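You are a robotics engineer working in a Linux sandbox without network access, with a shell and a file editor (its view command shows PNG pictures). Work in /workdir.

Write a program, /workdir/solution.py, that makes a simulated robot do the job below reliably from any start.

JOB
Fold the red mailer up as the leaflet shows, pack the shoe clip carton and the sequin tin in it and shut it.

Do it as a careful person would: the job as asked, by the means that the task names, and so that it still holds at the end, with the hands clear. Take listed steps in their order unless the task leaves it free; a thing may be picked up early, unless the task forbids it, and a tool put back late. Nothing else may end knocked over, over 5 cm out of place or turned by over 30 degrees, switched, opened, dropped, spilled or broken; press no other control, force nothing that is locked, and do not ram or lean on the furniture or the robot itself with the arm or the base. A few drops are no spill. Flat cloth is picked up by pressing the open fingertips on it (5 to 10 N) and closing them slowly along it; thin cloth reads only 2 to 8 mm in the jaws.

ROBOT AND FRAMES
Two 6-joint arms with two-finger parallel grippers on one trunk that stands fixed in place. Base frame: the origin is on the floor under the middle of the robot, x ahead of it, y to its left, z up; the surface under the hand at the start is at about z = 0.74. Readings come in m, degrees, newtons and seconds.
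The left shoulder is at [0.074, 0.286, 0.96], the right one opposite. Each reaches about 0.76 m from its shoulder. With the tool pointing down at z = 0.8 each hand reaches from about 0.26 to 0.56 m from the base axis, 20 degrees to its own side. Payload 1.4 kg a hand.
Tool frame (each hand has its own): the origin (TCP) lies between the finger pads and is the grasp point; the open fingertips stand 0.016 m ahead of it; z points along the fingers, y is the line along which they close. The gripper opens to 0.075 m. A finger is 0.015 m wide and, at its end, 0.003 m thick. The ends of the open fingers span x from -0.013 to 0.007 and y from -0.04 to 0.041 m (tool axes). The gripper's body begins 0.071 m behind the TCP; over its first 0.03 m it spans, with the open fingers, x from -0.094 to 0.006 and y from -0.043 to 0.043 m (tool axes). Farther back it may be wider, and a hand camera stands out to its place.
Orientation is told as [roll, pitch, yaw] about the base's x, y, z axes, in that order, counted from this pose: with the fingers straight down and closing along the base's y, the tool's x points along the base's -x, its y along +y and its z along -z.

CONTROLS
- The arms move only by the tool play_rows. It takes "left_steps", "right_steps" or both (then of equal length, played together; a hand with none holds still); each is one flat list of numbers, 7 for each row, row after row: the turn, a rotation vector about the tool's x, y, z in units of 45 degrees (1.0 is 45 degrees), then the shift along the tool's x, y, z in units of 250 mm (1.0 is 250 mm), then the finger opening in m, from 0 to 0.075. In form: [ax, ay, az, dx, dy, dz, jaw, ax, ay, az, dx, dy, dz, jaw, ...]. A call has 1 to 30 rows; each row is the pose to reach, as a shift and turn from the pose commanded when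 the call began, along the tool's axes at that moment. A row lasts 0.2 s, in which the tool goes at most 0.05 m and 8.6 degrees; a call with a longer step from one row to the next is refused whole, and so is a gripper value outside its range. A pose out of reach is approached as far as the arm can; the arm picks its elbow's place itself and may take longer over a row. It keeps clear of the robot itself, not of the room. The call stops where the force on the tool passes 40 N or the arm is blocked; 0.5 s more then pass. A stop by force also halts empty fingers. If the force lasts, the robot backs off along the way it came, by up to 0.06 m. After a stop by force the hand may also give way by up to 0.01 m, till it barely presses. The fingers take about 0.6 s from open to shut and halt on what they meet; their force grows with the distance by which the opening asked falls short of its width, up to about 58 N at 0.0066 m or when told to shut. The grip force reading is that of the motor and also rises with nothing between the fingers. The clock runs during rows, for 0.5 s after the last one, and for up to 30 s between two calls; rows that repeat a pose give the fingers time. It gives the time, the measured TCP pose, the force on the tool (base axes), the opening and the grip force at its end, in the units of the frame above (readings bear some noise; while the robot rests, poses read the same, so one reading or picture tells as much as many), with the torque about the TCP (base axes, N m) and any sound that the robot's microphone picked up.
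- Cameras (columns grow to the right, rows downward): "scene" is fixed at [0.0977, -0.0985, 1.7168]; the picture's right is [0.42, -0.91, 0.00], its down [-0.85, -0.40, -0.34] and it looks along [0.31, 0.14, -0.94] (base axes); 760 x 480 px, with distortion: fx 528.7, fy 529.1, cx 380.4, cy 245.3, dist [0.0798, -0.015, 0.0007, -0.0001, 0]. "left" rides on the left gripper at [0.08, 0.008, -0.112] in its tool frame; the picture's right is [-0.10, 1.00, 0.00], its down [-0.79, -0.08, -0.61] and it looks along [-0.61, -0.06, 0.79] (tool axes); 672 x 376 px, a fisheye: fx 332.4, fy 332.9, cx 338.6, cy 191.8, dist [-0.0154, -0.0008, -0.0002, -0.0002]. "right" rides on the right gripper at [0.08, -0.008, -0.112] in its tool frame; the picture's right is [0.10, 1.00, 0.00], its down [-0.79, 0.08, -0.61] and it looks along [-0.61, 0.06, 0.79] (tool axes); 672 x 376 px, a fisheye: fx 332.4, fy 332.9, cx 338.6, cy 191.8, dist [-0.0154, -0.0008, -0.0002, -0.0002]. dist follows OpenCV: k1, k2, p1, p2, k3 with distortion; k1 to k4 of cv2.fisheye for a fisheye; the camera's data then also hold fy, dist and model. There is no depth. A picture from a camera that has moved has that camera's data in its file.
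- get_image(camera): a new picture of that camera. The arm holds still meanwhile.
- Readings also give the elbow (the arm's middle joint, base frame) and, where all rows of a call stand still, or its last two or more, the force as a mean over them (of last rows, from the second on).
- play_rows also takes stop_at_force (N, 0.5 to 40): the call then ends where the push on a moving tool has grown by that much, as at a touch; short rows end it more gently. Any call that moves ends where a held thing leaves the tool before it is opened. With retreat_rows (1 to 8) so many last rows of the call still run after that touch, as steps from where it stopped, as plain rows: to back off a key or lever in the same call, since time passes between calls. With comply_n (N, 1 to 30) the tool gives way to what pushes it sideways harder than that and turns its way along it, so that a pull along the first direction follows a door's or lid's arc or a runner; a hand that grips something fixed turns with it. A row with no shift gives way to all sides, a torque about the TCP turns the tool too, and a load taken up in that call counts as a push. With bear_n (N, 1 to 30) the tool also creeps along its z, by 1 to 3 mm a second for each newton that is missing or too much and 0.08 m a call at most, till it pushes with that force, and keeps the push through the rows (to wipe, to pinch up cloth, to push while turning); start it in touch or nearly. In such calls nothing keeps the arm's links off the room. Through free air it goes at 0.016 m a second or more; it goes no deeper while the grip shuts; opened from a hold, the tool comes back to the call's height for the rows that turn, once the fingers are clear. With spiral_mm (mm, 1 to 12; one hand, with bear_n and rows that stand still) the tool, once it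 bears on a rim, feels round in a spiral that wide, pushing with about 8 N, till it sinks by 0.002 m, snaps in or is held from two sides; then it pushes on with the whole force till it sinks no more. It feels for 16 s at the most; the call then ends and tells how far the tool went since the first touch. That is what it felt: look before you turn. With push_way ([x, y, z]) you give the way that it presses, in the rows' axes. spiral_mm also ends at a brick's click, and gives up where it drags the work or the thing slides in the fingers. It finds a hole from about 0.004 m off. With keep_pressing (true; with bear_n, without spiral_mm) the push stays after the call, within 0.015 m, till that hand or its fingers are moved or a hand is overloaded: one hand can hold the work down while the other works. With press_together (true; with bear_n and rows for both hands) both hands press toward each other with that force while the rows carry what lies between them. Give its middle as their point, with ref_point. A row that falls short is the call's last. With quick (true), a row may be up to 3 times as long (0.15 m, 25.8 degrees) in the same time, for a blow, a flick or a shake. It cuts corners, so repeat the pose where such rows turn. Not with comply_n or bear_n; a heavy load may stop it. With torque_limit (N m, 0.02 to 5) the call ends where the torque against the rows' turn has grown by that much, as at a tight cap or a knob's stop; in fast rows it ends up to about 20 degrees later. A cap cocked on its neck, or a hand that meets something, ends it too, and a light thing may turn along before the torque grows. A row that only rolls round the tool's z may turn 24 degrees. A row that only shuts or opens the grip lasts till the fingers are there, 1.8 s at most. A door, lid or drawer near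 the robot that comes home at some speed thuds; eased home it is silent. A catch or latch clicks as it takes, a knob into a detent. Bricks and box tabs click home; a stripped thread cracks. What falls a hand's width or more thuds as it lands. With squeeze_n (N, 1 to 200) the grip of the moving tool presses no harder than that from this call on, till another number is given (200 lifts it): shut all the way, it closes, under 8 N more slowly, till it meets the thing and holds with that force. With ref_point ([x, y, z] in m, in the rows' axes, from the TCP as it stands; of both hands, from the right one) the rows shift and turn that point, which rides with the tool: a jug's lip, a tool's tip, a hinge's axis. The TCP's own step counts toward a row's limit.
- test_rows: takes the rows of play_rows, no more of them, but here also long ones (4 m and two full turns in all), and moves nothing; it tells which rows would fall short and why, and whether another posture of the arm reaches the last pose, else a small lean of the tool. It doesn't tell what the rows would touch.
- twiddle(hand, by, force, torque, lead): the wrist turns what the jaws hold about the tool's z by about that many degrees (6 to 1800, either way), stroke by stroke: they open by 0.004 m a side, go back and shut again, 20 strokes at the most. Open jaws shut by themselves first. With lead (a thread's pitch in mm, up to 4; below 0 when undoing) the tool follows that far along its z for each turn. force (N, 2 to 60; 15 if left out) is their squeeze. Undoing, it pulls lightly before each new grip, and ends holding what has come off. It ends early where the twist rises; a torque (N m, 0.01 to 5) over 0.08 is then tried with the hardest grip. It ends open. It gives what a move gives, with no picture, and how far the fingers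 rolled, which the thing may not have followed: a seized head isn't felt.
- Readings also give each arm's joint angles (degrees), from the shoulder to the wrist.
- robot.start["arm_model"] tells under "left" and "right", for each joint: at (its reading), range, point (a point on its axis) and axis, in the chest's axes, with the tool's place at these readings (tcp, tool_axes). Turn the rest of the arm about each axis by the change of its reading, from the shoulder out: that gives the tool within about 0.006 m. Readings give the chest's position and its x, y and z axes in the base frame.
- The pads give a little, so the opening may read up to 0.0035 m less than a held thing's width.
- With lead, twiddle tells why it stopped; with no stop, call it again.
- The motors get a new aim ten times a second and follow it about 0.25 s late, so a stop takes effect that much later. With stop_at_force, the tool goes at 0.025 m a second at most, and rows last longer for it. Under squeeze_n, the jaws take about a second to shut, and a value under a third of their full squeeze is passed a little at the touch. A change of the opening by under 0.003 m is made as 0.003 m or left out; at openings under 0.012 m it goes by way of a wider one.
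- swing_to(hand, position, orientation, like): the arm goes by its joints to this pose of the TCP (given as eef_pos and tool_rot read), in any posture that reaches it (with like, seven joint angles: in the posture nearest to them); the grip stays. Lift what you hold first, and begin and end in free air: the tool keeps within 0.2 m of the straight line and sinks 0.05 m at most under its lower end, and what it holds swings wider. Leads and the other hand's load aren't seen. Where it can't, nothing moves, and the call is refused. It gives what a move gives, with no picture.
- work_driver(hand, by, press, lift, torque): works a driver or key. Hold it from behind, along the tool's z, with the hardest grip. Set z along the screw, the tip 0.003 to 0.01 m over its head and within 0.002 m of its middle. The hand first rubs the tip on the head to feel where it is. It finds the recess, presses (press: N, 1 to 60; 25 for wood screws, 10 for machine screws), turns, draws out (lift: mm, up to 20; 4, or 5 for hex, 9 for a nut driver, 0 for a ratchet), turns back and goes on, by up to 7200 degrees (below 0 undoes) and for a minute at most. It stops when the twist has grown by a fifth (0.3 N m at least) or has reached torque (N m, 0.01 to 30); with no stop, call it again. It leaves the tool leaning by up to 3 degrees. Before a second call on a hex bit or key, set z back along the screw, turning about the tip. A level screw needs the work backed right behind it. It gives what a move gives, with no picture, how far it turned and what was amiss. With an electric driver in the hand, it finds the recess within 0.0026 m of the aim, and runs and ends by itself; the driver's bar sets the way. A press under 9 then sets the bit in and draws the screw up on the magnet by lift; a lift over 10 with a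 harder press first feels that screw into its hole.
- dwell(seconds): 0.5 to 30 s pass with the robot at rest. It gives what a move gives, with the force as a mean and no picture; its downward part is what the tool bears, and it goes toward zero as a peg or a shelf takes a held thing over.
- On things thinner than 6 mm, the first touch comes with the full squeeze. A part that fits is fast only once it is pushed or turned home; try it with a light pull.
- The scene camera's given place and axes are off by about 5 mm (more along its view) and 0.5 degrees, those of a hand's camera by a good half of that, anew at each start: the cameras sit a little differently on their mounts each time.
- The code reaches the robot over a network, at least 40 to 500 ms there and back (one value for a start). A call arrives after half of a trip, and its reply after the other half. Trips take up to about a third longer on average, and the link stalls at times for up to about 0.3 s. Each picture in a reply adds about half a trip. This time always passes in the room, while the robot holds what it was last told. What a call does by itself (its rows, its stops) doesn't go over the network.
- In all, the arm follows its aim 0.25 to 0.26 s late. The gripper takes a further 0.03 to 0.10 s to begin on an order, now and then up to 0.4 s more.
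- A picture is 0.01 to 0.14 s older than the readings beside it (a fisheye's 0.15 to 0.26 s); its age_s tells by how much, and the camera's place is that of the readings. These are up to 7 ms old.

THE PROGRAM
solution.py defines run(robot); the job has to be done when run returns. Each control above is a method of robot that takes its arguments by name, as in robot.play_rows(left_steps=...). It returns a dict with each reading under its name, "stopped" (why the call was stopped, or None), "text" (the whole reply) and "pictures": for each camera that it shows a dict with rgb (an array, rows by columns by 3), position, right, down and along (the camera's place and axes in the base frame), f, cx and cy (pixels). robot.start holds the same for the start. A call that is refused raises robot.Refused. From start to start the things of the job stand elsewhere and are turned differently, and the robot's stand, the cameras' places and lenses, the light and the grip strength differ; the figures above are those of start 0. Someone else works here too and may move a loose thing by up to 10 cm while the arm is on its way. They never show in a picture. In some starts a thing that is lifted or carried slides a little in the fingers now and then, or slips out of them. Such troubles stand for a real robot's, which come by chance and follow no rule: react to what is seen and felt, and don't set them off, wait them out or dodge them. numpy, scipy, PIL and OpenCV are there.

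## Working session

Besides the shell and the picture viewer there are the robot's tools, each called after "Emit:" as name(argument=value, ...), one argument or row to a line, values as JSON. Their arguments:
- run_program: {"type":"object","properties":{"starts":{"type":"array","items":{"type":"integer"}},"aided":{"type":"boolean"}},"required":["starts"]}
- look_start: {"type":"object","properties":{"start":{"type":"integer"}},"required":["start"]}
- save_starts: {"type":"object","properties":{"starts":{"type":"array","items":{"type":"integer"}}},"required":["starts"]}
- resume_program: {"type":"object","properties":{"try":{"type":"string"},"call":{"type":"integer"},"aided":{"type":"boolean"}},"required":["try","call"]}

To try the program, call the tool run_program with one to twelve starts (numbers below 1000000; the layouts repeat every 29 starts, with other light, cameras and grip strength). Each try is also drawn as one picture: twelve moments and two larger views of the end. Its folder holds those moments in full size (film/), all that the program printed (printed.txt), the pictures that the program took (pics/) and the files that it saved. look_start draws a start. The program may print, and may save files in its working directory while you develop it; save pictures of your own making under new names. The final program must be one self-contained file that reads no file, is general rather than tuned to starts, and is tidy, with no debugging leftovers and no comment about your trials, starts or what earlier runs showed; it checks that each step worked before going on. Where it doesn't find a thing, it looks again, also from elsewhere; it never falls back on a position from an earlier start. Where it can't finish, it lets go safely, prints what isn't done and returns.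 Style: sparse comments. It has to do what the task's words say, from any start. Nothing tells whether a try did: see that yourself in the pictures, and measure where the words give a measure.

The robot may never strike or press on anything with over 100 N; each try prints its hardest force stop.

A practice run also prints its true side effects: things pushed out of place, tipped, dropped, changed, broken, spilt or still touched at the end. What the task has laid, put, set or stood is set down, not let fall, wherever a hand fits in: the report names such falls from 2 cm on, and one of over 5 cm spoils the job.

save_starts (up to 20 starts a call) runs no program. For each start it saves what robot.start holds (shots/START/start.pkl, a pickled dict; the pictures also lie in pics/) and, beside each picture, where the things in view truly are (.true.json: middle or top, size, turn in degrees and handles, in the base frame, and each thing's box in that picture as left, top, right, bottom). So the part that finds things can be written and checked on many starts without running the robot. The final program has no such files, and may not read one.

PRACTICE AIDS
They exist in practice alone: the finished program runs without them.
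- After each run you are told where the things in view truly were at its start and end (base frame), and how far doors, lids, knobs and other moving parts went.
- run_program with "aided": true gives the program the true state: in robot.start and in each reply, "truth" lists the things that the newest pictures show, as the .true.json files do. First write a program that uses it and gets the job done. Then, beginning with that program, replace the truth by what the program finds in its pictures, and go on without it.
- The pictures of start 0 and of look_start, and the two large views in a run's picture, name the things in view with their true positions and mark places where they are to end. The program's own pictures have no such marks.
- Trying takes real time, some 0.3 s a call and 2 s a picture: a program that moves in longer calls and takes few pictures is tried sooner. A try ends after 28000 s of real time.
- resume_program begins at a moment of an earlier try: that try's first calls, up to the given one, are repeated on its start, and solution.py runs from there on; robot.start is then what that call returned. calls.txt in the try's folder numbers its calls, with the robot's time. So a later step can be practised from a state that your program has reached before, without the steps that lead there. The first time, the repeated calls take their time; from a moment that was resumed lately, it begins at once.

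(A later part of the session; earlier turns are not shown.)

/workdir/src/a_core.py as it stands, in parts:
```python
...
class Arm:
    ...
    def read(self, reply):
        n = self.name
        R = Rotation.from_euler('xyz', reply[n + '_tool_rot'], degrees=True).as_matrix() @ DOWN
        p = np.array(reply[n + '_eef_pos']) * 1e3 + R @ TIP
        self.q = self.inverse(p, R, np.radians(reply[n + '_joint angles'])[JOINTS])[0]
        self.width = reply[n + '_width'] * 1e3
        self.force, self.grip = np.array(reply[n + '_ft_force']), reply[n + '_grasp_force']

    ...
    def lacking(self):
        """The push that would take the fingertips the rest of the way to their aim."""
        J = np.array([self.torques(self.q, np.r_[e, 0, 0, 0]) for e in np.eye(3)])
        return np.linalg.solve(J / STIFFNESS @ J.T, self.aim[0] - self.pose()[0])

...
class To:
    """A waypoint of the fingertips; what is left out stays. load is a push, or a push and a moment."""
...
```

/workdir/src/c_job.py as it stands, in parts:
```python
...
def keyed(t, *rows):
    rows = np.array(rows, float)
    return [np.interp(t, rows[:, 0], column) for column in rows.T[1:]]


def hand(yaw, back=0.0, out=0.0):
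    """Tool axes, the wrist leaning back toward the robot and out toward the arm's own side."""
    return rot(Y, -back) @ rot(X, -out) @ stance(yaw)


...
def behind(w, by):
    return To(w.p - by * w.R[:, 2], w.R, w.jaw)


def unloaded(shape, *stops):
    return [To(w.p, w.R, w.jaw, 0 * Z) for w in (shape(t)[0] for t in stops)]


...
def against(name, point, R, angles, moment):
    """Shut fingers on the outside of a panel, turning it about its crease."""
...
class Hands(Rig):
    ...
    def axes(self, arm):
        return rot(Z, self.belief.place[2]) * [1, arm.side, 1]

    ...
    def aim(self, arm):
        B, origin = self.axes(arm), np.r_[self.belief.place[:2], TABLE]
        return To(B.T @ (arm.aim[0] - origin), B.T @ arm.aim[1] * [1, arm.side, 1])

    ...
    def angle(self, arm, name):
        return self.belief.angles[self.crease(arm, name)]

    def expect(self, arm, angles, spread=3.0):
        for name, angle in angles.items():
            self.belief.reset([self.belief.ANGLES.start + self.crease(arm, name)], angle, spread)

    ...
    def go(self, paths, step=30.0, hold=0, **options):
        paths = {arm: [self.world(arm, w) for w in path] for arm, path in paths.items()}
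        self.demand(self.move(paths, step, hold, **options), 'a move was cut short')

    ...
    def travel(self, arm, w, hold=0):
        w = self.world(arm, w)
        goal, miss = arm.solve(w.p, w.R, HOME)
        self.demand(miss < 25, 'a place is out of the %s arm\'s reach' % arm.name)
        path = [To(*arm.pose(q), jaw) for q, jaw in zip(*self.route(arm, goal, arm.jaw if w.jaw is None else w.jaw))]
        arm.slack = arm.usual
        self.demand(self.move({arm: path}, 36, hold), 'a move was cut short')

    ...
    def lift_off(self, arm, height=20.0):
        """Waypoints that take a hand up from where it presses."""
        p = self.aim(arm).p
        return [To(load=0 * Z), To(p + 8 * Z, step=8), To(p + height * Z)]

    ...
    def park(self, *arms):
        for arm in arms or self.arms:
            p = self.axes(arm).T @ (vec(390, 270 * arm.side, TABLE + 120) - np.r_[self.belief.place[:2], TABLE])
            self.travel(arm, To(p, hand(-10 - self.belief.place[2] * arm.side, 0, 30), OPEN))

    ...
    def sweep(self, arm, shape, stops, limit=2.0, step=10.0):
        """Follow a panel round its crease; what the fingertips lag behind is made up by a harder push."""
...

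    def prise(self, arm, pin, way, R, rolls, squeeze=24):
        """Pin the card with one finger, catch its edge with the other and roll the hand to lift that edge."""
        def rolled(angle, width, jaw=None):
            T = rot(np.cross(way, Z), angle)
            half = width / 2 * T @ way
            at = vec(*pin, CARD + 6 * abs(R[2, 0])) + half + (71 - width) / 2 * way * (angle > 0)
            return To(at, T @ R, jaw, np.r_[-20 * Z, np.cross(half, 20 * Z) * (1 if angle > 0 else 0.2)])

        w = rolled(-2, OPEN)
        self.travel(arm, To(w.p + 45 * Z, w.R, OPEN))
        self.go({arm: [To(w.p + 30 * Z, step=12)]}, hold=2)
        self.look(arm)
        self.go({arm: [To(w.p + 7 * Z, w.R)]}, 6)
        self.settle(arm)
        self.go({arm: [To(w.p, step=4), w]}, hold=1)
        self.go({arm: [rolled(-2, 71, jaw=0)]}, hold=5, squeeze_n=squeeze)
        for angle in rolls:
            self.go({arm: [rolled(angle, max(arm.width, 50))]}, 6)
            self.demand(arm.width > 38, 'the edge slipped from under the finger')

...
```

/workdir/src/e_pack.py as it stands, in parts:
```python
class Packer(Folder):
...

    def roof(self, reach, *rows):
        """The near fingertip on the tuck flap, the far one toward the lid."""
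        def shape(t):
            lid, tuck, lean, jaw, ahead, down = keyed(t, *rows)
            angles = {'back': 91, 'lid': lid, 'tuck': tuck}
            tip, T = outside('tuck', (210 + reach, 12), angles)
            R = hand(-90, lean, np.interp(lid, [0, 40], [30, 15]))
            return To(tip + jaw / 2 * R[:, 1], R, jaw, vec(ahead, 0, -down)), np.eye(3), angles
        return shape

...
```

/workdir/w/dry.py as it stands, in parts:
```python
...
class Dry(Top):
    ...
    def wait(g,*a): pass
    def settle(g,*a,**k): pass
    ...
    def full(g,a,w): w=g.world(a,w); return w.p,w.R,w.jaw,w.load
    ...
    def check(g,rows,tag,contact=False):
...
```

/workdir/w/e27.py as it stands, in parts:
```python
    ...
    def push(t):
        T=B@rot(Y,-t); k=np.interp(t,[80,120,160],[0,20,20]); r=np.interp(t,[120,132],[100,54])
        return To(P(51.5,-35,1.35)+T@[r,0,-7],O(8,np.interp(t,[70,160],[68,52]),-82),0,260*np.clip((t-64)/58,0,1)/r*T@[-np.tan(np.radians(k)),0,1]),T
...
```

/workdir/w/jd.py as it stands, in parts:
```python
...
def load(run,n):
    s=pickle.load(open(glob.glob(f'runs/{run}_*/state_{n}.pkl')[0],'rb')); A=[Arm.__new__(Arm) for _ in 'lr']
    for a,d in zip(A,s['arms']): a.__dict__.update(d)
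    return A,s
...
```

```bash
cd /workdir; cat src/b_vis.py; ls runs/072_start9 runs/072_start9/pics | head -60
```

```text
CARD = 2.7


class Panel:
    """One flat part of the blank: u runs toward the lid, v to the left."""

    def __init__(self, name, parent, pivot, outward, outline, cuts):
        self.name, self.parent = name, parent
        self.pivot = np.array([*pivot, 0.0])
        self.axis = np.cross([*outward, 0.0], Z)
        self.outline = np.array([[*p, 0.0] for p in outline])
        ends = np.roll(self.outline, -1, 0)
        along = ends - self.outline
        self.normals = np.cross(along, Z) / np.linalg.norm(along, axis=1)[:, None]
        self.normals *= np.sign(((self.outline - self.outline.mean(0)) * self.normals).sum(1))[:, None]
        points, normals, cut = [], [], []
        for a, d, n, kind in zip(self.outline, along, self.normals, cuts):
            count = int(np.linalg.norm(d) / 4) if kind != '-' else 0
            points += [a + d * (i + 0.5) / count for i in range(count)]
            normals += [n] * count
            cut += [kind == 'c'] * count
        self.rim, self.rim_normals = np.reshape(points, (-1, 3)), np.reshape(normals, (-1, 3))
        self.cut = np.array(cut, bool)


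def make_panels():
    def both(half):
        return half + [(u, -v) for u, v in half[::-1]]

    panels = [
        Panel('base', None, (0, 0), (1, 0), both([(-51.5, 88.2), (51.5, 88.2)]), 'ffff'),
        Panel('front', 'base', (-51.5, 0), (-1, 0), both([(-110, 11), (-110, 85), (-51.5, 85)]), 'cfffc-'),
        Panel('back', 'base', (51.5, 0), (1, 0), both([(51.5, 85), (110.2, 85)]), 'ffff'),
        Panel('lid', 'back', (110.2, 0), (1, 0), both([(110.2, 77.2), (210, 77.2)]), 'fff-'),
        Panel('tuck', 'lid', (210, 0), (1, 0), both([(210, 72.4), (245, 72.1), (257, 65.3), (263, 52)]), 'ccccccc-')]
    for s, side in (1, 'left '), (-1, 'right '):
        def add(name, parent, v, outline, cuts):
            parent = parent if parent in ('base', 'front', 'back', 'lid') else side + parent
            panels.append(Panel(side + name, parent, (0, s * v), (0, s), [(u, s * w) for u, w in outline], cuts))

        ear = [(54.5, 85), (55.8, 132.2), (92, 132.2), (106.7, 108), (108.2, 85)]
        add('front ear', 'front', 85, [(-u, v) for u, v in ear], 'cccc-')
        add('back ear', 'back', 85, ear, 'cccc-')
        add('outer', 'base', 88.2, [(-52.4, 88.2), (-52.4, 147.3), (52.4, 147.3), (52.4, 88.2)], 'cfc-')
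        add('top', 'outer', 147.3, [(-48, 147.3), (-48, 154.1), (48, 154.1), (48, 147.3)], 'cfc-')
        add('inner', 'top', 154.1, [(-47.8, 154.1), (-45.8, 211.4), (-11, 211.4), (11, 211.4), (45.8, 211.4),
                                    (47.8, 154.1)], 'cc-cc-')
        add('wing', 'lid', 77.2, [(113, 77.2), (114, 82), (124, 101), (138, 116.8), (160, 126.5), (186, 126.5),
                                  (203, 77.2)], '-ccccc-')
    return {panel.name: panel for panel in panels}


PANELS = make_panels()
CREASES = list(PANELS)[1:]


def unfold(place, angles):
    """The pose (R, t) of every panel, for the base's place (x, y, yaw) and the creases' angles."""
    poses = {'base': (rot(Z, place[2]), np.array([place[0], place[1], TABLE + CARD / 2]))}
    for name, angle in zip(CREASES, angles):
        panel = PANELS[name]
        R, t = poses[panel.parent]
        turned = R @ rot(panel.axis, angle)
        poses[name] = turned, t + (R - turned) @ panel.pivot
    return poses


def hand_hulls(p, R, jaw, side):
    """Convex parts of a hand, as corner points."""
    def block(xs, ys, zs):
        return [(x, y, z) for x in xs for y in ys for z in zs]

    parts = [block((-94, 6), (-43, 43), (-75, -96)), block((-73, -15), (-29, 29), (-96, -200)),
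             block((64, 98), (8 * side - 16, 8 * side + 16), (-122, -156)) + block((0,), (-10, 10), (-125, -145))]
    for s in (-1, 1):
        y = s * jaw / 2
        parts.append(block((-5, 6), (y, y + 3 * s), (0,)) + block((-50, 6), (y, y + 11 * s), (-40,))
                     + block((-80, 6), (y, y + 22 * s), (-65, -75)))
    return [p + np.array(part) @ R.T for part in parts]


class View:
    APEX = np.array([[6.0, -39.6, -0.2], [6.0, 39.6, -0.2]])

    def __init__(self, picture, arm=None):
        self.data, self.arm, self.rgb = picture, arm, picture['rgb']
        if arm:
            self.q, self.width = arm.q - PLAY * arm.lead, arm.width
        self.given = np.array(picture['position']) * 1e3, Rotation.from_matrix(
            np.array([picture['right'], picture['down'], picture['along']]).T).as_matrix()
        image = self.rgb.astype(np.float32) + 6
        self.redness = np.clip(3 * (0.72 - image[..., 1] / image[..., 0]), 0, 1)
        self.light = np.log(image[..., 0])

    def camera(self, errors):
        if self.arm:
            return self.arm.camera(*self.arm.pose(self.q, errors), errors)
        return self.given[0] + errors[:3], exp(errors[3:]) @ self.given[1]

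    def lens(self, q):
        d = self.data
        k = d['dist']
        if d['model'] == 'fisheye':
            r = np.hypot(q[..., 0], q[..., 1]) + 1e-12
            t = np.arctan2(r, q[..., 2])
            t2 = t * t
            s = t * (1 + t2 * (k[0] + t2 * (k[1] + t2 * (k[2] + t2 * k[3])))) / r
            x, y = q[..., 0] * s, q[..., 1] * s
        else:
            z = np.maximum(q[..., 2], 1.0)
            a, b = q[..., 0] / z, q[..., 1] / z
            r2 = np.minimum(a * a + b * b, 2.0)
            s = 1 + r2 * (k[0] + r2 * (k[1] + r2 * k[4]))
            x = a * s + 2 * k[2] * a * b + k[3] * (r2 + 2 * a * a)
            y = b * s + k[2] * (r2 + 2 * b * b) + 2 * k[3] * a * b
        return np.stack([d['f'] * x + d['cx'], d['fy'] * y + d['cy']], -1)

    def project(self, points):
        return self.lens((points - self.c) @ self.C)

    def apexes(self, errors):
        c, C = self.arm.camera(np.zeros(3), np.eye(3), errors)
        return self.lens((self.APEX - c) @ C)

    def fingertips(self):
        """Pixels of the two open fingertips, or None."""
        if not self.arm or self.width < OPEN - 1:
            return None
        found = []
        for x, y in np.round(self.apexes(np.zeros(23))).astype(int):
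            patch = cv2.resize(self.rgb[y - 28:y + 32, x - 28:x + 28].max(2).astype(np.float32),
                               None, fx=4, fy=4, interpolation=cv2.INTER_CUBIC)
            dark, light = np.percentile(patch[-40:], 8), np.percentile(patch[:60], 25)
            labels = cv2.connectedComponents((patch < (dark + light) / 2).astype(np.uint8))[1]
            ys, xs = np.nonzero(labels == np.bincount(labels[-1], minlength=2)[1:].argmax() + 1)
            if light - dark < 40 or not len(ys):
                return None
            span = xs[ys == ys.min() + 8]
            if ys.min() < 4 or not 0 < len(span) < 50:
                return None
            found.append([x - 28.5 + (span.mean() + 0.5) / 4, y - 28.5 + ys.min() / 4])
        return np.array(found)

    def screen(self, arms):
        """Mark the pixels that the robot's own parts cover."""
        self.covered = np.zeros(self.light.shape, np.uint8)
        ball = np.array([(x, y, z) for x in (-30, 30) for y in (-30, 30) for z in (-30, 30)])
        for arm in arms:
            p, R = arm.pose()
            hulls = hand_hulls(p, R, arm.width, arm.side)
            joints = arm.forward(arm.q)[3]
            if arm is self.arm:
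                hulls = hulls[:1] + hulls[3:]
            else:
                hulls += [np.r_[a + ball, b + ball] for a, b in zip(joints[1:5], joints[2:])]
            for hull in hulls:
                hull = ((hull[:, None] + hull) / 2).reshape(-1, 3)
                hull = hull[(hull - self.c) @ self.C[:, 2] > 10]
                if len(hull):
                    cv2.fillConvexPoly(self.covered, cv2.convexHull(self.project(hull).astype(np.int32)), 1)
        self.covered = cv2.dilate(self.covered, np.ones((9, 9), np.uint8)).astype(np.float32)

    def edges(self, poses, names):
        """The visible edge points of the red faces, with their pixels and outward pixel normals."""
        P, N, T, owner, cut = [], [], [], [], []
        for name in names:
            panel, (R, t) = PANELS[name], poses[name]
            facing = (self.c - t - R @ panel.outline.mean(0)) @ R[:, 2]
            if abs(facing) < 8:
                continue
            P.append((panel.rim + np.sign(facing) * CARD / 2 * Z) @ R.T + t)
            N.append(panel.rim_normals @ R.T)
            T.append(np.cross(R[:, 2], N[-1]))
            owner += [list(PANELS).index(name)] * len(panel.rim)
            cut.append(panel.cut)
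        if not P:
            return None
        P, N, T, cut, owner = *map(np.concatenate, (P, N, T, cut)), np.array(owner)
        uv = self.project(P)
        n = (self.project(P + T) - uv)[:, ::-1] * [1, -1]
        n /= np.linalg.norm(n, axis=1)[:, None] + 1e-9
        n *= np.sign(((self.project(P + N) - uv) * n).sum(1))[:, None]
        ray = P - self.c
        far = np.linalg.norm(ray, axis=1)
        across = np.cross(T, ray / far[:, None])
        across *= np.sign((across * N).sum(1))[:, None]
        hidden = self.depth(P - across, poses) < far - 3
        backed = np.isfinite(self.depth(P + 2.5 * across, poses))
        pale = cut & (-(N * ray).sum(1) / far * CARD * self.data['f'] / far > 1.5)
        pixel = np.clip(uv.round().astype(int), 0, np.array(self.light.shape[::-1]) - 1)
        ok = ~hidden & (np.abs(pixel - uv).max(1) < 1) & (self.covered[pixel[:, 1], pixel[:, 0]] == 0)
        ok &= ray @ self.C[:, 2] > 0
        return P[ok], uv[ok], n[ok], owner[ok], (pale | ~backed)[ok]

    def depth(self, points, poses):
        """How far the rays through these points run till they meet the mailer."""
        rays = points - self.c
        rays /= np.linalg.norm(rays, axis=1)[:, None]
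        nearest = np.full(len(rays), np.inf)
        for name, panel in PANELS.items():
            R, t = poses[name]
            eye, ways = (self.c - t) @ R, rays @ R
            far = (np.sign(eye[2]) * CARD / 2 - eye[2]) / (ways[:, 2] + 1e-12)
            spot = eye + far[:, None] * ways
            inside = (spot @ panel.normals.T < (panel.outline * panel.normals).sum(1) + 0.3).all(1) & (far > 0)
            nearest = np.where(inside, np.minimum(nearest, far), nearest)
        return nearest

    def contrast(self, uv, n, clear, s):
        """How much each place along the normals looks like the edge of a red face."""
        def sample(image, shift):
            at = uv[:, None] + (s + shift)[..., None] * n[:, None]
            return map_coordinates(image, at[..., ::-1].transpose(2, 0, 1), order=1, cval=np.nan)

        inside, outside = sample(self.redness, -1.2), sample(self.redness, 1.2)
        step = np.abs(sample(self.light, -1.2) - sample(self.light, 1.2))
        score = np.maximum(inside - outside, 0) + ~clear[:, None] * np.minimum(1.5 * step, 0.6) * inside * outside
        return np.nan_to_num(score * (sample(self.covered, 0) == 0))


class Belief:
    """One Kalman filter for the arms' and cameras' errors, the mailer's place and its creases."""
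    SCENE, PLACE, ANGLES = slice(46, 52), slice(52, 55), slice(55, 55 + len(CREASES))
    LOCAL = np.array([0.7, 0.7, 0.5, 0.14, 0.14, 0.14])

    def __init__(self, arms):
        self.arms = arms
        spread = np.r_[0.5, 1.2, 0.7, 4, 2.5, 2.5, 20, 15, 15, 0.7, 1, 3, 3, 3, 0.35, 0.35, 0.35, self.LOCAL]
        self.P = np.diag(np.r_[spread, spread, 5, 5, 7, 0.5, 0.5, 0.5, 10, 10, 3, np.full(len(CREASES), 0.3)] ** 2)
        self.x = np.zeros(len(self.P))
        for arm in arms:
            part = self.part(arm)
            arm.errors = self.x[part]
            H = self.slopes(lambda e: arm.pose(np.radians([25, 35, 90, 55, 85, 0]), e)[0], arm.errors)
            gain = self.P[part, part] @ H.T
            self.P[part, part] -= gain @ np.linalg.solve(H @ gain + 8 ** 2 * np.eye(3), gain.T)
        self.place, self.angles = self.x[self.PLACE], self.x[self.ANGLES]

    def part(self, arm):
        return slice(0, 23) if arm is self.arms[0] else slice(23, 46) if arm else self.SCENE

    @staticmethod
    def slopes(function, x):
        zero = function(x)
        return np.array([(function(x + d) - zero) * 100 for d in np.eye(len(x)) / 100]).T

    def reset(self, index, value, spread):
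        self.P[index, :] = self.P[:, index] = 0
        index = np.arange(len(self.x))[index]
        self.x[index], self.P[index, index] = value, np.square(spread)

    def sensitivity(self, view, poses, P, uv, n, owner):
        """How far each edge pixel moves along its normal with each number of the state."""
        g = np.array([((view.project(P + d) - uv) * n).sum(1) * 10 for d in np.eye(3) / 10]).T
        part = self.part(view.arm)

        def camera(e):
            c, C = view.camera(e)
            return np.r_[c, np.radians(log(C @ view.C.T))]

        H = np.zeros((len(P), len(self.x)))
        H[:, part] = -np.c_[g, np.cross(P - view.c, g)] @ self.slopes(camera, self.x[part])
        H[:, self.PLACE] = np.c_[g[:, :2], np.radians(np.cross(P - poses['base'][1], g)[:, 2])]
        for i, name in enumerate(PANELS):
            own = owner == i
            while name != 'base' and own.any():
                panel, (R, t) = PANELS[name], poses[name]
                lever = np.cross(P[own] - t - R @ panel.pivot, g[own]) @ (R @ panel.axis)
                H[own, self.ANGLES.start + CREASES.index(name)] = np.radians(lever)
                name = panel.parent
        return H

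    def update(self, view):
        """Fit the state to a picture. Returns, for each panel, its matched and its expected edge points."""
        part = self.part(view.arm)
        if view.arm:
            self.reset(slice(part.stop - 6, part.stop), 0, self.LOCAL)
        prior, firm = self.x.copy(), np.linalg.inv(self.P)
        base, pull = firm.copy(), np.zeros(len(prior))
        tips = view.fingertips()
        if tips is not None:
            H = np.zeros((4, len(prior)))
            H[:, part] = self.slopes(lambda e: view.apexes(e).ravel(), prior[part])
            base += H.T @ H
            pull = H.T @ (tips - view.apexes(prior[part])).ravel()
        view.c, view.C = view.camera(self.x[part])
        view.screen(self.arms)
        for share in 1, 1, 0.6, 0.4, 0.25, 0.15, 0.08, 0.04, 0, 0:
            poses = unfold(self.place, self.angles)
            P, uv, n, owner, clear = view.edges(poses, PANELS)
            if len(P) < 10:
                self.x[:] = prior
                return np.zeros((2, len(PANELS)))
            H = self.sensitivity(view, poses, P, uv, n, owner)
            width = np.minimum(2.5 * np.sqrt(((H @ self.P) * H).sum(1)), 45) * share + 3
            s = np.arange(-width.max() - 1, width.max() + 1.1, 0.5)
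            score = view.contrast(uv, n, clear, s)
            k = (score * (1 - 0.4 * np.abs(s) / width[:, None]) * (np.abs(s) < width[:, None])).argmax(1)
            k, i = np.clip(k, 1, len(s) - 2), np.arange(len(k))
            a, b, c = score[i, k - 1], score[i, k], score[i, k + 1]
            d = s[k] + 0.5 * np.clip(0.5 * (a - c) / (a - 2 * b + c - 1e-9), -1, 1)
            trust = (b > 0.2) * np.where(clear, 1, 0.3) / 1.5 ** 2
            change, scale = np.zeros(len(prior)), width / 4
            for _ in range(6):
                w = trust / (1 + ((d - H @ change) / scale) ** 2) / np.maximum(1, scale / 2)
                info = base + H.T @ (H * w[:, None])
                change = np.linalg.solve(info, H.T @ (w * d) + pull - base @ (self.x - prior))
            self.x += change
            view.c, view.C = view.camera(self.x[part])
        self.P = np.linalg.inv(info)
        good = (trust > 0) & (np.abs(d - H @ change) < 1.5)
        view.fit = uv, good, clear
        return np.array([np.bincount(owner[clear & m], minlength=len(PANELS)) for m in (good, clear)])
runs/072_start9:
calls.txt
film
film.png
pics
printed.txt
shots.pkl
solution.py
state_493.pkl
state_494.pkl
state_495.pkl
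state_496.pkl
state_497.pkl
state_498.pkl
state_499.pkl
state_500.pkl
state_501.pkl
state_502.pkl
state_503.pkl
state_504.pkl
state_505.pkl
state_506.pkl
state_507.pkl
state_508.pkl
state_509.pkl
state_510.pkl
state_511.pkl
state_512.pkl
state_513.pkl
state_514.pkl
state_515.pkl
state_516.pkl
state_517.pkl

runs/072_start9/pics:
574_left.json
574_left.png
585_right.json
585_right.png
594_right.json
594_right.png
597_right.json
597_right.png
```

```bash
cd /workdir; cat w/dry.py; cat w/d21.py; grep -n "sweep(" src/d_fold.py; cat runs/072_start9/printed.txt | head -30
```

```text
exec(open('w/des.py').read().replace('def aimed','def aimed_'))
for f in('src/c_job.py','src/d_fold.py','src/e_pack.py','src/x_dev.py'): exec(open(f).read())
Top=Dev.__mro__[1]
class Dry(Top):
    def __init__(g,place,lim=8,err=(5,22),**A):
        g.arms=g.L,g.R=g.left,g.right=L,R; g.belief=Belief(g.arms); g.belief.place[:]=place; g.belief.angles[:]=ang(**A); g.lim=lim; g.c={}; g.heard=''; g.clutter={}
        for a in g.arms:
            a.errors=np.zeros(23); a.errors[[3,6]]=err; w=To(vec(390,270*a.side,860),stance(-10*a.side,30,90*a.side)); a.aim=w.p,w.R; a.q=a.inverse(w.p,w.R,Q0)[0]; a.lead=np.zeros(6); a.jaw=a.width=75; a.load=np.zeros(6); g.c[a]=caps(a,a.q,75)
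    def look(g,*a): pass
    def learn(g,*a): pass
    def shut(g,a,s): a.jaw=a.width=0; return 2.5
    def route(g,a,goal,jaw):
        t=time.time(); r=super().route(a,goal,jaw); f=sys._getframe(2)
        if f.f_code.co_name=='hold': f=f.f_back
        m=g.room(a,r[0],r[1]); print('  route %s:%d %s n%d t%.1f room %.0f..%.0f..%.0f'%(f.f_code.co_name,f.f_lineno,a.name[0],len(m),time.time()-t,m[0],m.min(),m[-1])) if time.time()-t>.8 or m.min()<5 else 0; return r
    def wait(g,*a): pass
    def settle(g,*a,**k): pass
    def demand(g,c,t):
        if not c and 'finger' not in t: print('DEMAND',t)
    def sweep(g,arm,shape,stops,*a,**k):
        for t in stops[1:]:
            w,T,A=shape(t); g.expect(arm,A); g.check({arm:[(*g.full(arm,w),)]},'  sweep%d'%t,True)
    def full(g,a,w): w=g.world(a,w); return w.p,w.R,w.jaw,w.load
    def move(g,paths,step=30,hold=0,**k):
        f=sys._getframe(1)
        while f.f_code.co_name in('go','hold'): f=f.f_back
        if f.f_code.co_name=='travel':
            for a,p in paths.items():
                a.aim=p[-1].p,p[-1].R; a.q=a.solve(*a.aim,HOME)[0]; a.jaw=a.width=p[-1].jaw; g.c[a]=caps(a,a.q,a.jaw)
            return True
        g.check(g.sample(paths,15),'%s:%d'%(f.f_code.co_name,f.f_lineno)); return True
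    def check(g,rows,tag,contact=False):
        W={a:{} for a in rows}; n=len(next(iter(rows.values())))
        def worst(a,k,v,lim,extra=''):
            if v<lim and v<W[a].get(k,(1e9,))[0]: W[a][k]=(v,'%s%.0f%s'%(k,v,extra)+('@%s'%ii(g.aim(a).p) if n>1 else ''))
        for i in range(n):
            for a in rows:
                p,Rt,a.jaw,a.load=rows[a][i]; a.aim=p,Rt; a.width=a.jaw; q,m=a.solve(p,Rt,a.q)
                if m>1 and contact: q,m=a.solve(p,Rt,Q0)
                a.q=q; q2=q+a.torques(q,a.load)/STIFFNESS
                mar=np.degrees(np.minimum(np.minimum(q,q2)-a.limits[:,0],a.limits[:,1]-np.maximum(q,q2)))
                worst(a,'MISS',-m,-1); worst(a,'J',mar.min(),14,'(%d)'%(mar.argmin()+1)); worst(a,'body',body(a,q),12); worst(a,'defl',-np.degrees(np.abs(q2-q)).max(),-15)
                wr=a.forward(q)[3]; worst(a,'ext',np.linalg.norm(wr[2]-wr[1])+np.linalg.norm(wr[3]-wr[2])-np.linalg.norm(wr[3]-wr[1]),50)
                g.c[a]=caps(a,q,a.jaw)
            for a in rows:
                p,Rt=a.aim; c=cloud(p,Rt,a.jaw,a.side); gp=gap(g.c[a],g.c[g.other(a)]); worst(a,'gap',gp[0],25,gp[1])
                near_=(p-c)@Rt[:,2]<=22
                for k,v in touch(c[~near_],g.belief.place,g.belief.angles).items(): worst(a,ab(k) if k not in('base','table','lid') else k,v,g.lim)
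                P=a.balls(a.q,a.jaw,True)[BALLS[:,0]>0]
                for k,(Rp,t) in unfold(g.belief.place,g.belief.angles).items():
                    pn=PANELS[k]; l=(P-t)@Rp; worst(a,'W-'+k[:7],(np.hypot((l@pn.normals.T-(pn.outline*pn.normals).sum(1)).max(1).clip(0),l[:,2])-BALLS[BALLS[:,0]>0,5]).min(),10)
                if not contact:
                    for k,v in touch(c[near_],g.belief.place,g.belief.angles).items():
                        if k not in('base','table'): worst(a,'tip-'+ab(k),v,3)
        for a in rows:
            if W[a]: print(tag,a.name[0],' '.join(v[1] for v in W[a].values()))
def why(g,a,w,n=4):
    w=g.world(a,w); q,m=a.solve(w.p,w.R,HOME); c=cloud(w.p,w.R,w.jaw,a.side)
    print('miss%.0f q%s room%.0f body%.0f'%(m,ii(np.degrees(q)),g.room(a,[q],[w.jaw])[0],body(a,q)),{ab(k) if k not in('base','table') else k:v for k,v in near(c,g.belief.place,g.belief.angles,25).items()},'gap%.0f%s'%gap(caps(a,q,w.jaw),g.c[g.other(a)]))
exec(open('w/dry.py').read())
A=dict(fr=89,ba=89,lfe=89,lbe=89,rfe=89,rbe=89,lo=90,lt=90,li=90,ro=90,rt=90,ri=90)
for x in 435,:
  print(x); g=Dry((x,0,0),lw=100,rw=100,**A); g.grip_front(R); g.tuck(L); g.park(L)
30:        self.sweep(pusher, shape, [rest, 25, 38, 55, 78, 102, 125, 142, 150])
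70:        self.sweep(lifter, lift, [0, 15, 35, 60, 80], limit=1.5)
76:        self.sweep(lifter, lambda t: lift(t, 40), [30, 62, 80, 98, 114], limit=1.5)
83:        self.sweep(lifter, shove, [55, 85, 108, 128, 140, 146])
127:        self.sweep(arm, shape, [rest] + [t for t in (30, 60, 90, 120, 146) if t > rest + 10], limit=1)
170:        self.sweep(arm, shape, [0, 15, 35, 60, 80], limit=1)
192:        self.sweep(arm, shape, [start, start + 25] + [t for t in range(105, 186, 20) if t > start + 35], limit=1.5)
193:        self.sweep(arm, shape, [185, 220, 260], limit=0)
#493 travel l[62 12 205]e[-3 1 -6] | fr91 ba91 tu57 lfe90 lbe90 lo90 lt80 li99 lw100 rfe89 rbe89 ro90 rt81 ri98 rw92 box[438 9 -1 0] 
#494 land l[63 12 188]e[-1 1 0] |  
#495 land l[63 12 176]e[-1 0 3] | tu66 
#496 sweep l[54 12 167]e[-18 3 -13] | lid14 tu86 
#497 sweep l[32 12 157]e[0 4 -3] |  
#498 sweep l[-1 12 131]e[9 1 -2] | lid7 tu67 box[435 9 0 0] 
#499 sweep l[-21 12 97]e[10 1 -2] | lid5 tu65 box[412 9 2 0] 
#500 wait |  
#501 lean_lid l[11 12 173]e[0 1 1] | lid-0 tu62 box[409 9 3 0] 
#502 look [134 144] off[ 2.2 -8.7 -0.3] |  
#503 travel l[49 12 209]e[2 4 5] |  
#504 land l[50 12 192]e[-3 0 -2] |  
#505 settle l[50 12 192]e[1 -1 -1] |  
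#506 land l[50 12 180]e[-1 0 3] | tu65 
#507 sweep l[35 12 168]e[0 0 -1] | lid8 tu77 
#508 sweep l[-26 12 96]e[8 4 -4] | lid5 tu67 box[374 7 8 0] 
#509 sweep l[-22 12 91]e[-7 4 -2] | lid10 tu70 box[360 6 8 0] 
#510 sweep l[-17 12 88]e[-5 3 2] | tu76 
#511 look [94 110] off[ 2.  -8.2 -0.4] |  
#512 sweep l[-20 12 79]e[8 1 4] | lid27 tu69 box[334 1 12 0] 
#513 sweep l[-22 12 69]e[5 -1 8] | lid34 
#514 look [71 88] off[ 2.8 -7.8  0.1] |  
#515 press_lid l[-39 12 76]e[12 3 1] | lid21 tu77 box[300 -2 13 0] 
#516 sweep l[-41 12 69]e[14 1 7] |  
#517 sweep l[-28 13 75]e[-3 2 -3] |  left hand out of reach, approached as far as the arm can: row 1 (row 1: the arm would meet the robot's body; short by 0.007 m and 
DEMAND a move was cut short he tool's z of: [10.0, -140.0]
chest position: [-0.0001, 0.0001, 0.9601]
chest axes: [[1.0, 0.0, 0.0003], [0.0, 1.0, -0.0001], [-0.0003, 0.0001, 1.0]]
Traceback (most recent call last):
```

```bash
cd /workdir; cat src/d_fold.py
```

```text
class Folder(Hands):
    def front_wall(self):
        pusher, holder = self.right, self.left
        self.prise(holder, (-36.5, 40), -X, hand(-90), (7, 14, 21, 28, 35))
        self.wait(3)
        self.let_go(holder)
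        self.expect(holder, {'front': 14})
        R = hand(-92, 23, 46)

        def shape(t):
            r, over = keyed(t, (70, 58.5, 13), (100, 47, 0))
            moment, skew = keyed(t, (rest, 0, 35), (36, 380, 25), (70, 300, 8), (100, 270, 0), (135, 270, -15),
                                 (150, 420, -15))
            T = rot(Y, t)
            edge = vec(-51.5, 55, CARD / 2) + T @ [-r, 0, -CARD / 2]
            tip = edge + min(over, (edge[2] - 11) / -R[2, 2]) * R[:, 2]
            return To(tip + 25 * R[:, 1], R, 50, moment / r * T @ [sin(skew) / cos(skew), 0, 1]), T, {'front': t}

        self.hold(holder, 12, 15, hand(-30, -16, 38), 0, 20)
        rest = self.angle(pusher, 'front')
        w, = unloaded(shape, rest)
        self.travel(pusher, To(w.p + [0, 10, 45], R, OPEN), hold=2)
        self.look(pusher)
        rest = self.angle(pusher, 'front')
        w, = unloaded(shape, rest)
        self.go({pusher: [To(w.p + [-11, 0, 22], jaw=50), To(w.p + [-10, 0, 0], step=5)]})
        self.settle(pusher)
        self.sweep(pusher, shape, [rest, 25, 38, 55, 78, 102, 125, 142, 150])
        self.wait(3)
        self.go({pusher: unloaded(shape, 140, 120, 100, 75)}, 12)
        self.expect(holder, {'front': 85})
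        self.go({pusher: [behind(self.aim(pusher), 50)], holder: self.lift_off(holder)})
        self.park()

    def back_wall(self):
        lifter, holder = self.left, self.right

        def lift(t, rest=0):
            r, v, sweep, toe, moment, skew = keyed(
                t, (0, 100, 62, -32, -20, 0, 0), (12, 101, 61, -22, -22, 380, 0), (30, 103, 59, -6, -23, 380, 0),
                (45, 104, 58, 7, -19, 340, 0), (70, 104, 58, 20, -6, 270, 0), (90, 104, 58, 24, 4, 270, 0),
                (120, 100, 58, 22, 14, 270, 8))
            T = rot(Y, -t)
            R = aimed(slant(T, sweep, toe), -rot(Y, -min(t, 21 + 0.7 * t))[:, 2])
            tip = np.maximum(vec(51.5, v, CARD / 2) + T @ [r, 0, -CARD / 2], [-99, 0, 3.3])
            moment *= np.clip((t - rest) / (rest + 1), 0, 1)
            return To(tip - OPEN / 2 * R[:, 1], R, OPEN, moment / r * T @ [-sin(skew), 0, 1]), T, {'back': t}

        def shove(t):
            r, v, sweep, toe, moment, skew = keyed(
                t, (52, 100, 58, 27, 0, 0, 0), (66, 100, 55, 25, 2, 0, 0), (90, 85, 50, 25, 10, 110, 5),
                (120, 56, 45, 25, 26, 265, 18), (140, 52, 45, 18, 38, 400, 18), (150, 52, 45, 14, 42, 480, 15))
            T = rot(Y, -t)
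            way = slant(T, sweep, toe)
            R = aimed(way, np.cross(way, T[:, 2]))
            tip = vec(51.5, v, CARD / 2) + T @ [r, 0, -CARD / 2] - 6 * R[:, 0]
            return To(tip, R, 0, moment / r * T @ [-sin(skew), 0, 1]), T, {'back': t}

        w, = unloaded(lift, 0)
        beside = w.p - 62 * w.R[:, 2] * [1, 1, 0]
        self.travel(lifter, To(beside + 25 * Z, w.R, OPEN))
        self.go({lifter: [To(beside + 3 * Z)]}, 8, hold=1)
        self.prise(holder, (37.5, 92), X, hand(-90, 0, 22), [6], squeeze=17)
        self.expect(holder, {'back': 9})
        self.go({lifter: [To(w.p + 2 * Z)]}, 14, hold=1)
        self.let_go(holder)
        self.hold(holder, 6, 62, hand(-95, 0, 28), 0, 20)
        self.sweep(lifter, lift, [0, 15, 35, 60, 80], limit=1.5)
        self.go({lifter: unloaded(lift, 70, 50, 28)}, 16)
        self.expect(holder, {'back': 40})
        self.go({holder: self.lift_off(holder)})
        self.hold(holder, 0, 190, hand(-90, 0, 30), OPEN, 18)
        self.look(None)
        self.sweep(lifter, lambda t: lift(t, 40), [30, 62, 80, 98, 114], limit=1.5)
        self.go({lifter: unloaded(lift, 104, 90, 74, 58)}, 16)
        self.expect(holder, {'back': 60})
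        self.go({lifter: [behind(self.aim(lifter), 90)]})
        w, = unloaded(shove, 52)
        self.travel(lifter, behind(w, 70))
        self.go({lifter: [w]}, 16)
        self.sweep(lifter, shove, [55, 85, 108, 128, 140, 146])
        self.wait(2)
        self.go({lifter: unloaded(shove, 135, 120, 105, 90, 72)}, 16)
        self.expect(holder, {'back': 80})
        self.go({lifter: [behind(self.aim(lifter), 80)], holder: self.lift_off(holder)})
        self.park()

    def grip_front(self, arm):
        lean = max(90 - self.angle(arm, 'front'), 0)
        at = vec(-51.5 - 46 * sin(lean), 38, 46)
        self.travel(arm, To(at + 34 * Z, hand(-90, lean, 54), 45))
        self.go({arm: [To(at)]}, 12, hold=1)
        self.settle(arm)
        self.demand(self.shut(arm, 25) < 6, 'the front wall is not between the fingers')

    def carry(self, arm, goal):
        """Slide the mailer to another place by the wall in the hand."""
        w = self.aim(arm)
        self.belief.reset(self.belief.PLACE, goal, [4, 4, 2])
        self.go({arm: [To(w.p + Z, w.R, load=0 * Z)]}, 8, hold=1)
        self.go({arm: [To(w.p, load=-3 * Z)]}, 8, hold=1)

    def release(self, arm, jaw=35):
        self.go({arm: [To(load=0 * Z), To(jaw=jaw), To(), To(), behind(self.aim(arm), 45)]}, 15)
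        self.park(arm)

    def ear(self, arm, wall):
        name, ahead = 'left %s ear' % wall, 1 if wall == 'back' else -1
        upright, rest = self.angle(arm, wall), self.angle(arm, name)
        ends = min(upright + 3, 88)
        stances = {'back': [(0, 0, 0, 57), (25, -10, 26, 56), (45, -40, 40, 48), (65, -72, 38, 48), (90, -82, 30, 48)],
                   'front': [(0, -90, 11, 43), (90, -90, 6, 47), (145, -90, -8, 48)]}[wall]

        def shape(t, farther=0):
            # The fingertips spiral down and outward, so that their friction draws the wall upright.
            lean, height, reach = keyed(t, (0, upright, 82, 30), (70, 88, 76, 33), (115, ends, 75, 33))
            moment = np.interp(t - rest, [0, 15, 35, 80], [0, 60, 80, 80])
            return against(name, (height * ahead, 85 + reach + farther), hand(*keyed(t, *stances)),
                           {wall: lean, name: t}, moment)

        w, T, _ = shape(rest)
        w = To(w.p - 8 * T[:, 2], w.R, 0)
        self.travel(arm, behind(w, 35))
        self.go({arm: [w]}, 10)
        self.sweep(arm, shape, [rest] + [t for t in (30, 60, 90, 120, 146) if t > rest + 10], limit=1)
        self.wait(2)
        back = unloaded(lambda t: shape(t, 3), 135, 120, 100, 78)
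        self.expect(arm, {name: 80})
        self.go({arm: back + [To(back[-1].p + 20 * Y), behind(To(back[-1].p + 20 * Y, back[-1].R), 20)]}, 14)

    def hold_floor(self, arm):
        self.hold(arm, -10, 32, hand(0, 22, 8), 0, 14)

    def steady(self, arm):
        """Take the back wall by its ear and hold it upright."""
        def shape(t, ear=90):
            T = rot(Y, 90 - t)
            at = vec(51.5, 85, CARD / 2) + T @ [-30 * sin(ear), 30 * cos(ear), 18]
            return To(at, T @ hand(0, 42, 0), load=np.interp(t, [80, 96], [0, -7]) * Z)

        rest = self.angle(arm, 'back')
        w = shape(rest, self.angle(arm, 'left back ear'))
        self.travel(arm, behind(To(w.p, w.R, 36), 55))
        self.go({arm: [To(w.p)]}, 12, hold=1)
        self.demand(1 < self.shut(arm, 20) < 12, 'the ear is not between the fingers')
        self.go({arm: [shape(t) for t in np.linspace(rest, 96, 4)[1:]] if arm.width < 6 else [To(load=-5 * Z)]}, 8, hold=1)
        self.expect(arm, {'back': 88, 'left back ear': 90})

    def flap(self, outer, top, inner, reach):
        """A point on the outside of the inner wall, the wall's axes (normal last) and the angles."""
        angles = {'left outer': outer, 'left top': top, 'left inner': inner}
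        return *outside('left inner', (-18, 154.1 + reach), angles), angles

    def raise_side(self, arm):
        rest = [self.angle(arm, 'left ' + name) for name in ('outer', 'top', 'inner')]

        def shape(t):
            bend = np.interp(t, [0, 30], [0, 11])
            tip, T, angles = self.flap(rest[0] + t, rest[1] + bend, rest[2] + bend, 38)
            R = hand(0, 0, np.interp(t, [0, 40, 80], [69, 62, 52]))
            return To(tip - 25 * R[:, 1], R, 50, np.interp(t, [0, 30], [0, 2]) * T[:, 2]), T, angles

        R = hand(0, 0, 69)
        self.travel(arm, To(vec(-18, 222, 25) - 25 * R[:, 1], R, 50))
        self.go({arm: [To(vec(-18, 222, 8) - 25 * R[:, 1])]}, 6)
        self.settle(arm)
        self.go({arm: [To(vec(-18, 220, 3.3) - 25 * R[:, 1]), To(vec(-18, 192, 3.8) - 25 * R[:, 1])]}, 6)
        self.sweep(arm, shape, [0, 15, 35, 60, 80], limit=1)
        back = unloaded(shape, 65, 50, 35, 20)
        self.expect(arm, {'left outer': 35, 'left top': rest[1] + 4, 'left inner': rest[2] + 4}, 6)
        self.go({arm: back + [behind(back[-1], 35)]}, 16)

    def roll_side(self, arm):
        rest = [self.angle(arm, 'left ' + name) for name in ('outer', 'top', 'inner')]
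        start, bent = sum(rest), rest[1] + rest[2]

        def shape(t):
            outer = np.interp(t, [start, start + 50, 115 + bent], [rest[0], rest[0] + 28, 90])
            fold = t - outer
            tip, T, angles = self.flap(outer, fold / 2, fold / 2, 37)
            out, back = keyed(t, (60, 52, 10), (130, 50, 18), (155, 30, 22), (180, 18, 24), (210, 4, 24), (240, 0, 24))
            R = hand(0, back, out)
            tip = tip + np.interp(t, [150, 220], [3, 0]) * R[:, 1] + 6 * sin(back) * max(0, -T[2, 2]) * Z
            jaw = np.clip((91 - tip[1]) / R[1, 1], 12, 50) if t > 180 else 50
            push = np.interp(t, [start, start + 50, 115 + bent, 145 + bent], [0, 2, 2, 4.5]) * T[:, 2]
            return To(tip + jaw / 2 * R[:, 1], R, jaw, push if t < 180 else -4 * Z), T, angles

        w, T, _ = shape(start)
        self.travel(arm, To(w.p - 22 * T[:, 2], w.R, 50))
        self.sweep(arm, shape, [start, start + 25] + [t for t in range(105, 186, 20) if t > start + 35], limit=1.5)
        self.sweep(arm, shape, [185, 220, 260], limit=0)

    def ears(self, arm):
        holder = self.other(arm)
        self.grip_front(holder)
        self.carry(holder, (432, 0, 0))
        for wall in 'back', 'front':
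            self.look(arm)
            self.ear(arm, wall)
        self.park(arm)
        self.release(holder)
        self.look(arm)

    def pinch_side(self, arm):
        self.go({arm: [To(jaw=30), To(), To(vec(-12, 80, 12), load=0 * Z)]}, 6, hold=1)
        self.demand(self.shut(arm, 28) < 12 or self.shut(arm, 50) < 12, 'the inner wall does not go home')
        self.go({arm: [To(jaw=40), To(), To(), behind(self.aim(arm), 62)]}, 15)
        self.expect(arm, {'left outer': 90, 'left top': 77, 'left inner': 102, 'left front ear': 90, 'left back ear': 90}, 1)

    def click_side(self, arm):
        """Press on the top of the double wall until its tab clicks into the slot."""
        self.travel(arm, To(vec(-4, 82, 82), hand(-90, 12, 10), 0))
        self.go({arm: [To(vec(-4, 82, 70))]}, 6)
        self.settle(arm)
        self.go({arm: [To(vec(-4, 82, 62))]}, 4)
        self.heard = ''
        for push in 6, 11, 15, 19, 23:
            self.go({arm: [To(load=-push * Z)]}, hold=2)
            if 'click' in self.heard:
                break
        self.go({arm: self.lift_off(arm, 30)})
        self.expect(arm, {'left top': 92, 'left inner': 88}, 1)

    def side(self, arm):
        holder = self.other(arm)
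        self.prise(arm, (-28, 137.5), Y, hand(0, 18, 0), (7, 14, 21, 28, 35), 15)
        self.wait(2)
        self.let_go(arm)
        self.park(arm)
        self.look(arm)
        self.hold_floor(holder)
        self.raise_side(arm)
        self.go({holder: self.lift_off(holder, 30)})
        self.look(arm)
        self.steady(holder)
        self.roll_side(arm)
        self.pinch_side(arm)
        self.click_side(arm)
        self.park(arm)
        self.release(holder)
        self.look(arm)
```

```bash
cd /workdir; mkdir -p old/v3; cp src/* old/v3/
python - <<'E'
import re
s=open('src/c_job.py').read()
a=s.index('    def sweep('); b=s.index('    def prise(')
s=s[:a]+'''    def sweep(self, shapes, stops, limit=2.0, step=10.0):
        """Follow panels round their creases; what the fingertips lag behind is made up by a harder push."""
        extra = {arm: np.zeros(3) for arm in shapes}
        for start, end in zip(stops, stops[1:]):
            paths = {arm: [] for arm in shapes}
            for arm, shape in shapes.items():
                for t in np.linspace(start, end, int(abs(end - start) // 8) + 2)[1:]:
                    w, T, _ = shape(t)
                    w.load[:3] += T @ extra[arm]
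                    paths[arm].append(w)
            self.go(paths, step)
            for arm, shape in shapes.items():
                extra[arm] = np.clip(extra[arm] + 0.7 * (self.axes(arm) @ shape(end)[1]).T @ arm.lacking(), -limit, limit)

'''+s[b:]
open('src/c_job.py','w').write(s)
for f in 'src/d_fold.py','src/e_pack.py':
    s=open(f).read()
    s=re.sub(r'self\.sweep\((\w+), (lambda t: lift\(t, 40\)|\w+), ',r'self.sweep({\1: \2}, ',s)
    open(f,'w').write(s)
s=open('src/e_pack.py').read()
s=s[:s.index('    def roof(')]+'''    def close(self, front, rear):
        """One hand bends the tuck flap in from the front while the other brings the lid down from behind."""
        lid, tuck = self.angle(front, 'lid'), self.angle(front, 'tuck')

        def angles(t):
            return dict(zip(('back', 'lid', 'tuck'), keyed(
                t, (0, 90, lid, tuck), (8, 90, lid + 6, 76), (16, 90, lid + 14, 87), (32, 90, 26, 99), (48, 90, 42, 113),
                (64, 90, 56, 116), (80, 90, 67, 110))))

        def on_tuck(t):
            reach, lean, moment = keyed(t, (0, 32, 2, 0), (8, 33, 4, 30), (16, 34, 8, 70), (32, 35, 18, 140), (48, 36, 28, 220),
                                        (64, 35, 36, 240), (80, 24, 38, 170))
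            return against('tuck', (210 + reach, 6), hand(-90, lean, 38), angles(t), moment)

        def on_lid(t):
            lean, moment = keyed(t, (16, -6, 0), (32, -3, 60), (48, 0, 230), (64, 4, 300), (80, 8, 340))
            return against('lid', (110.2 + 40, 6), hand(0, lean, 30), angles(t), moment)

        w, T, _ = on_lid(10)
        self.travel(rear, To(w.p - 14 * T[:, 2], w.R, 0, 0 * Z))
        w, T, _ = on_tuck(0)
        self.travel(front, To(w.p - 28 * T[:, 2], w.R, 0))
        self.go({front: [To(w.p - 10 * T[:, 2])]}, 8)
        self.settle(front, rear, within=2)
        self.sweep({front: on_tuck}, [0, 0, 8, 16], limit=1.5)
        self.go({rear: unloaded(on_lid, 14)}, 8)
        self.sweep({front: on_tuck, rear: on_lid}, [16, 24, 32, 40, 48, 56, 64, 72, 80], limit=2.5)
        self.go({front: [To(self.aim(front).p + [-9, 0, 3], load=0 * Z), To(self.aim(front).p + [-16, 0, 40])]}, 8)

        def press(t):
            return against('lid', (195, 6), hand(-90, 15, 30), {'back': 90, 'lid': t}, np.interp(t, [68, 74, 90, 94], [0, 250, 700, 1100]))

        w, T, _ = press(68)
        self.go({front: [To(w.p - 18 * T[:, 2] - 14 * X, w.R), To(w.p - 12 * T[:, 2]), To(w.p)]}, 10)
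        self.sweep({front: press}, [68, 74])
        self.go({rear: self.lift_off(rear, 40)})
        self.sweep({front: press}, [74, 82, 90, 94], limit=3)
        self.wait(2)
        self.go({front: self.lift_off(front, 50)})
'''
open('src/e_pack.py','w').write(s)
s=open('w/dry.py').read()
s=s.replace('''    def sweep(g,arm,shape,stops,*a,**k):
        for t in stops[1:]:
            w,T,A=shape(t); g.expect(arm,A); g.check({arm:[(*g.full(arm,w),)]},'  sweep%d'%t,True)''','''    def sweep(g,shapes,stops,*a,**k):
        for t in stops[1:]:
            for arm,shape in shapes.items(): g.expect(arm,shape(t)[2])
            g.check({arm:[(*g.full(arm,shape(t)[0]),)] for arm,shape in shapes.items()},'  sweep%d'%t,True)''')
open('w/dry.py','w').write(s)
E
cat > w/d24.py <<'E'
exec(open('w/dry.py').read())
A=dict(fr=89,ba=89,lfe=89,lbe=89,rfe=89,rbe=89,lo=90,lt=90,li=90,ro=90,rt=90,ri=90)
for x in 435,410:
  print(x); g=Dry((x,5,0),lw=100,rw=95,tu=60,**A); g.close(L,R); g.park()
E
python w/d24.py
```

```text
435
  route close:98 r n31 t2.9 room 64..4..4
close:104 r ext19@[59 6 101] tip-lid1@[51 6 101]
  sweep24 r ext37
  sweep32 r ext46
  sweep64 l body1
  sweep72 l body-4
  sweep80 l body-9
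close:106 l body-24@[-64 6 115]
close:112 l body-1@[-56 6 115] gap18slope/rackB@[-21 6 108] tip-lid0@[-25 6 97]
  sweep74 l gap20rackC/cam
close:114 r gap13rackB/rackA@[17 6 110]
  sweep82 l gap20rackA/rackB
  sweep90 l gap25rackA/rackB
close:117 l tip-lid0@[-33 6 59] gap14rackC/cam@[-33 6 109]
410
close:104 r ext42@[59 6 101] tip-lid1@[51 6 101]
  sweep48 l body6
  sweep56 l body-9
  sweep64 l body-22
  sweep72 l body-27
  sweep80 l body-32
close:106 l body-47@[-64 6 115]
close:112 l body-25@[-56 6 115] gap18slope/rackB@[-21 6 108] tip-lid0@[-25 6 97]
  sweep74 l gap20rackC/cam
close:114 r gap13rackB/rackA@[17 6 110]
  sweep82 l gap20rackA/rackB
  sweep90 l gap25rackA/rackB
close:117 l tip-lid0@[-33 6 59] gap13rackC/cam@[-33 6 109]
```

```bash
cd /workdir; python - <<'E'
s=open('src/e_pack.py').read()
s=s.replace('''(0, 32, 2, 0), (8, 33, 4, 30), (16, 34, 8, 70), (32, 35, 18, 140), (48, 36, 28, 220),
                                        (64, 35, 36, 240), (80, 24, 38, 170))''','''(0, 32, 6, 0), (8, 33, 8, 30), (16, 34, 11, 70), (32, 35, 17, 140), (48, 36, 22, 220),
                                        (64, 35, 26, 240), (80, 24, 28, 170))''')
s=s.replace("hand(-90, lean, 38), angles(t), moment)","hand(-90, lean, 46), angles(t), moment)")
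s=s.replace("(16, -6, 0), (32, -3, 60), (48, 0, 230), (64, 4, 300), (80, 8, 340))","(16, 1, 0), (32, 2, 60), (48, 2, 230), (64, 2, 300), (80, 2, 340))")
s=s.replace("hand(0, lean, 30), angles(t)","hand(0, lean, 36), angles(t)")
s=s.replace('''        w, T, _ = on_lid(10)
        self.travel(rear, To(w.p - 14 * T[:, 2], w.R, 0, 0 * Z))
''','''        w, = unloaded(on_lid, 16)
        self.travel(rear, To(w.p + [24, 40 * -1 * -1, 30], w.R, 0))
''')
s=s.replace("40 * -1 * -1","40")
s=s.replace("self.go({rear: unloaded(on_lid, 14)}, 8)","self.go({rear: [To(unloaded(on_lid, 16)[0].p + [10, 0, 2]), *unloaded(on_lid, 16)]}, 10)")
s=s.replace("[-9, 0, 3], load=0 * Z), To(self.aim(front).p + [-16, 0, 40])","[-8, 0, 4], load=0 * Z), To(self.aim(front).p + [-10, 10, 45], hand(-90, 15, 46))")
s=s.replace("(195, 6), hand(-90, 15, 30)","(195, 16), hand(-90, 15, 46)").replace("To(w.p - 18 * T[:, 2] - 14 * X, w.R), ","")
open('src/e_pack.py','w').write(s)
E
sed -i 's/435,410/435,425/' w/d24.py; python w/d24.py
```

```text
435
close:104 r ext46@[69 36 123] lid4@[49 6 101] tip-lid0@[49 6 101]
  sweep24 r lid6
  sweep32 r lid7
  sweep56 l tu8
  sweep64 l tu6
  sweep72 l tu5
  sweep80 l lid7 tu5
close:112 l tip-lid0@[-25 16 98]
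close:117 l tip-lid0@[-34 16 60]
425
close:104 r lid4@[49 6 101] tip-lid0@[49 6 101]
  sweep24 r lid6
  sweep32 r lid7
  sweep56 l tu8
  sweep64 l tu6
  sweep72 l tu5
  sweep80 l body10 lid7 tu5
close:106 l body2@[-56 6 79]
close:112 l tip-lid0@[-25 16 98]
close:117 l tip-lid0@[-34 16 60]
```

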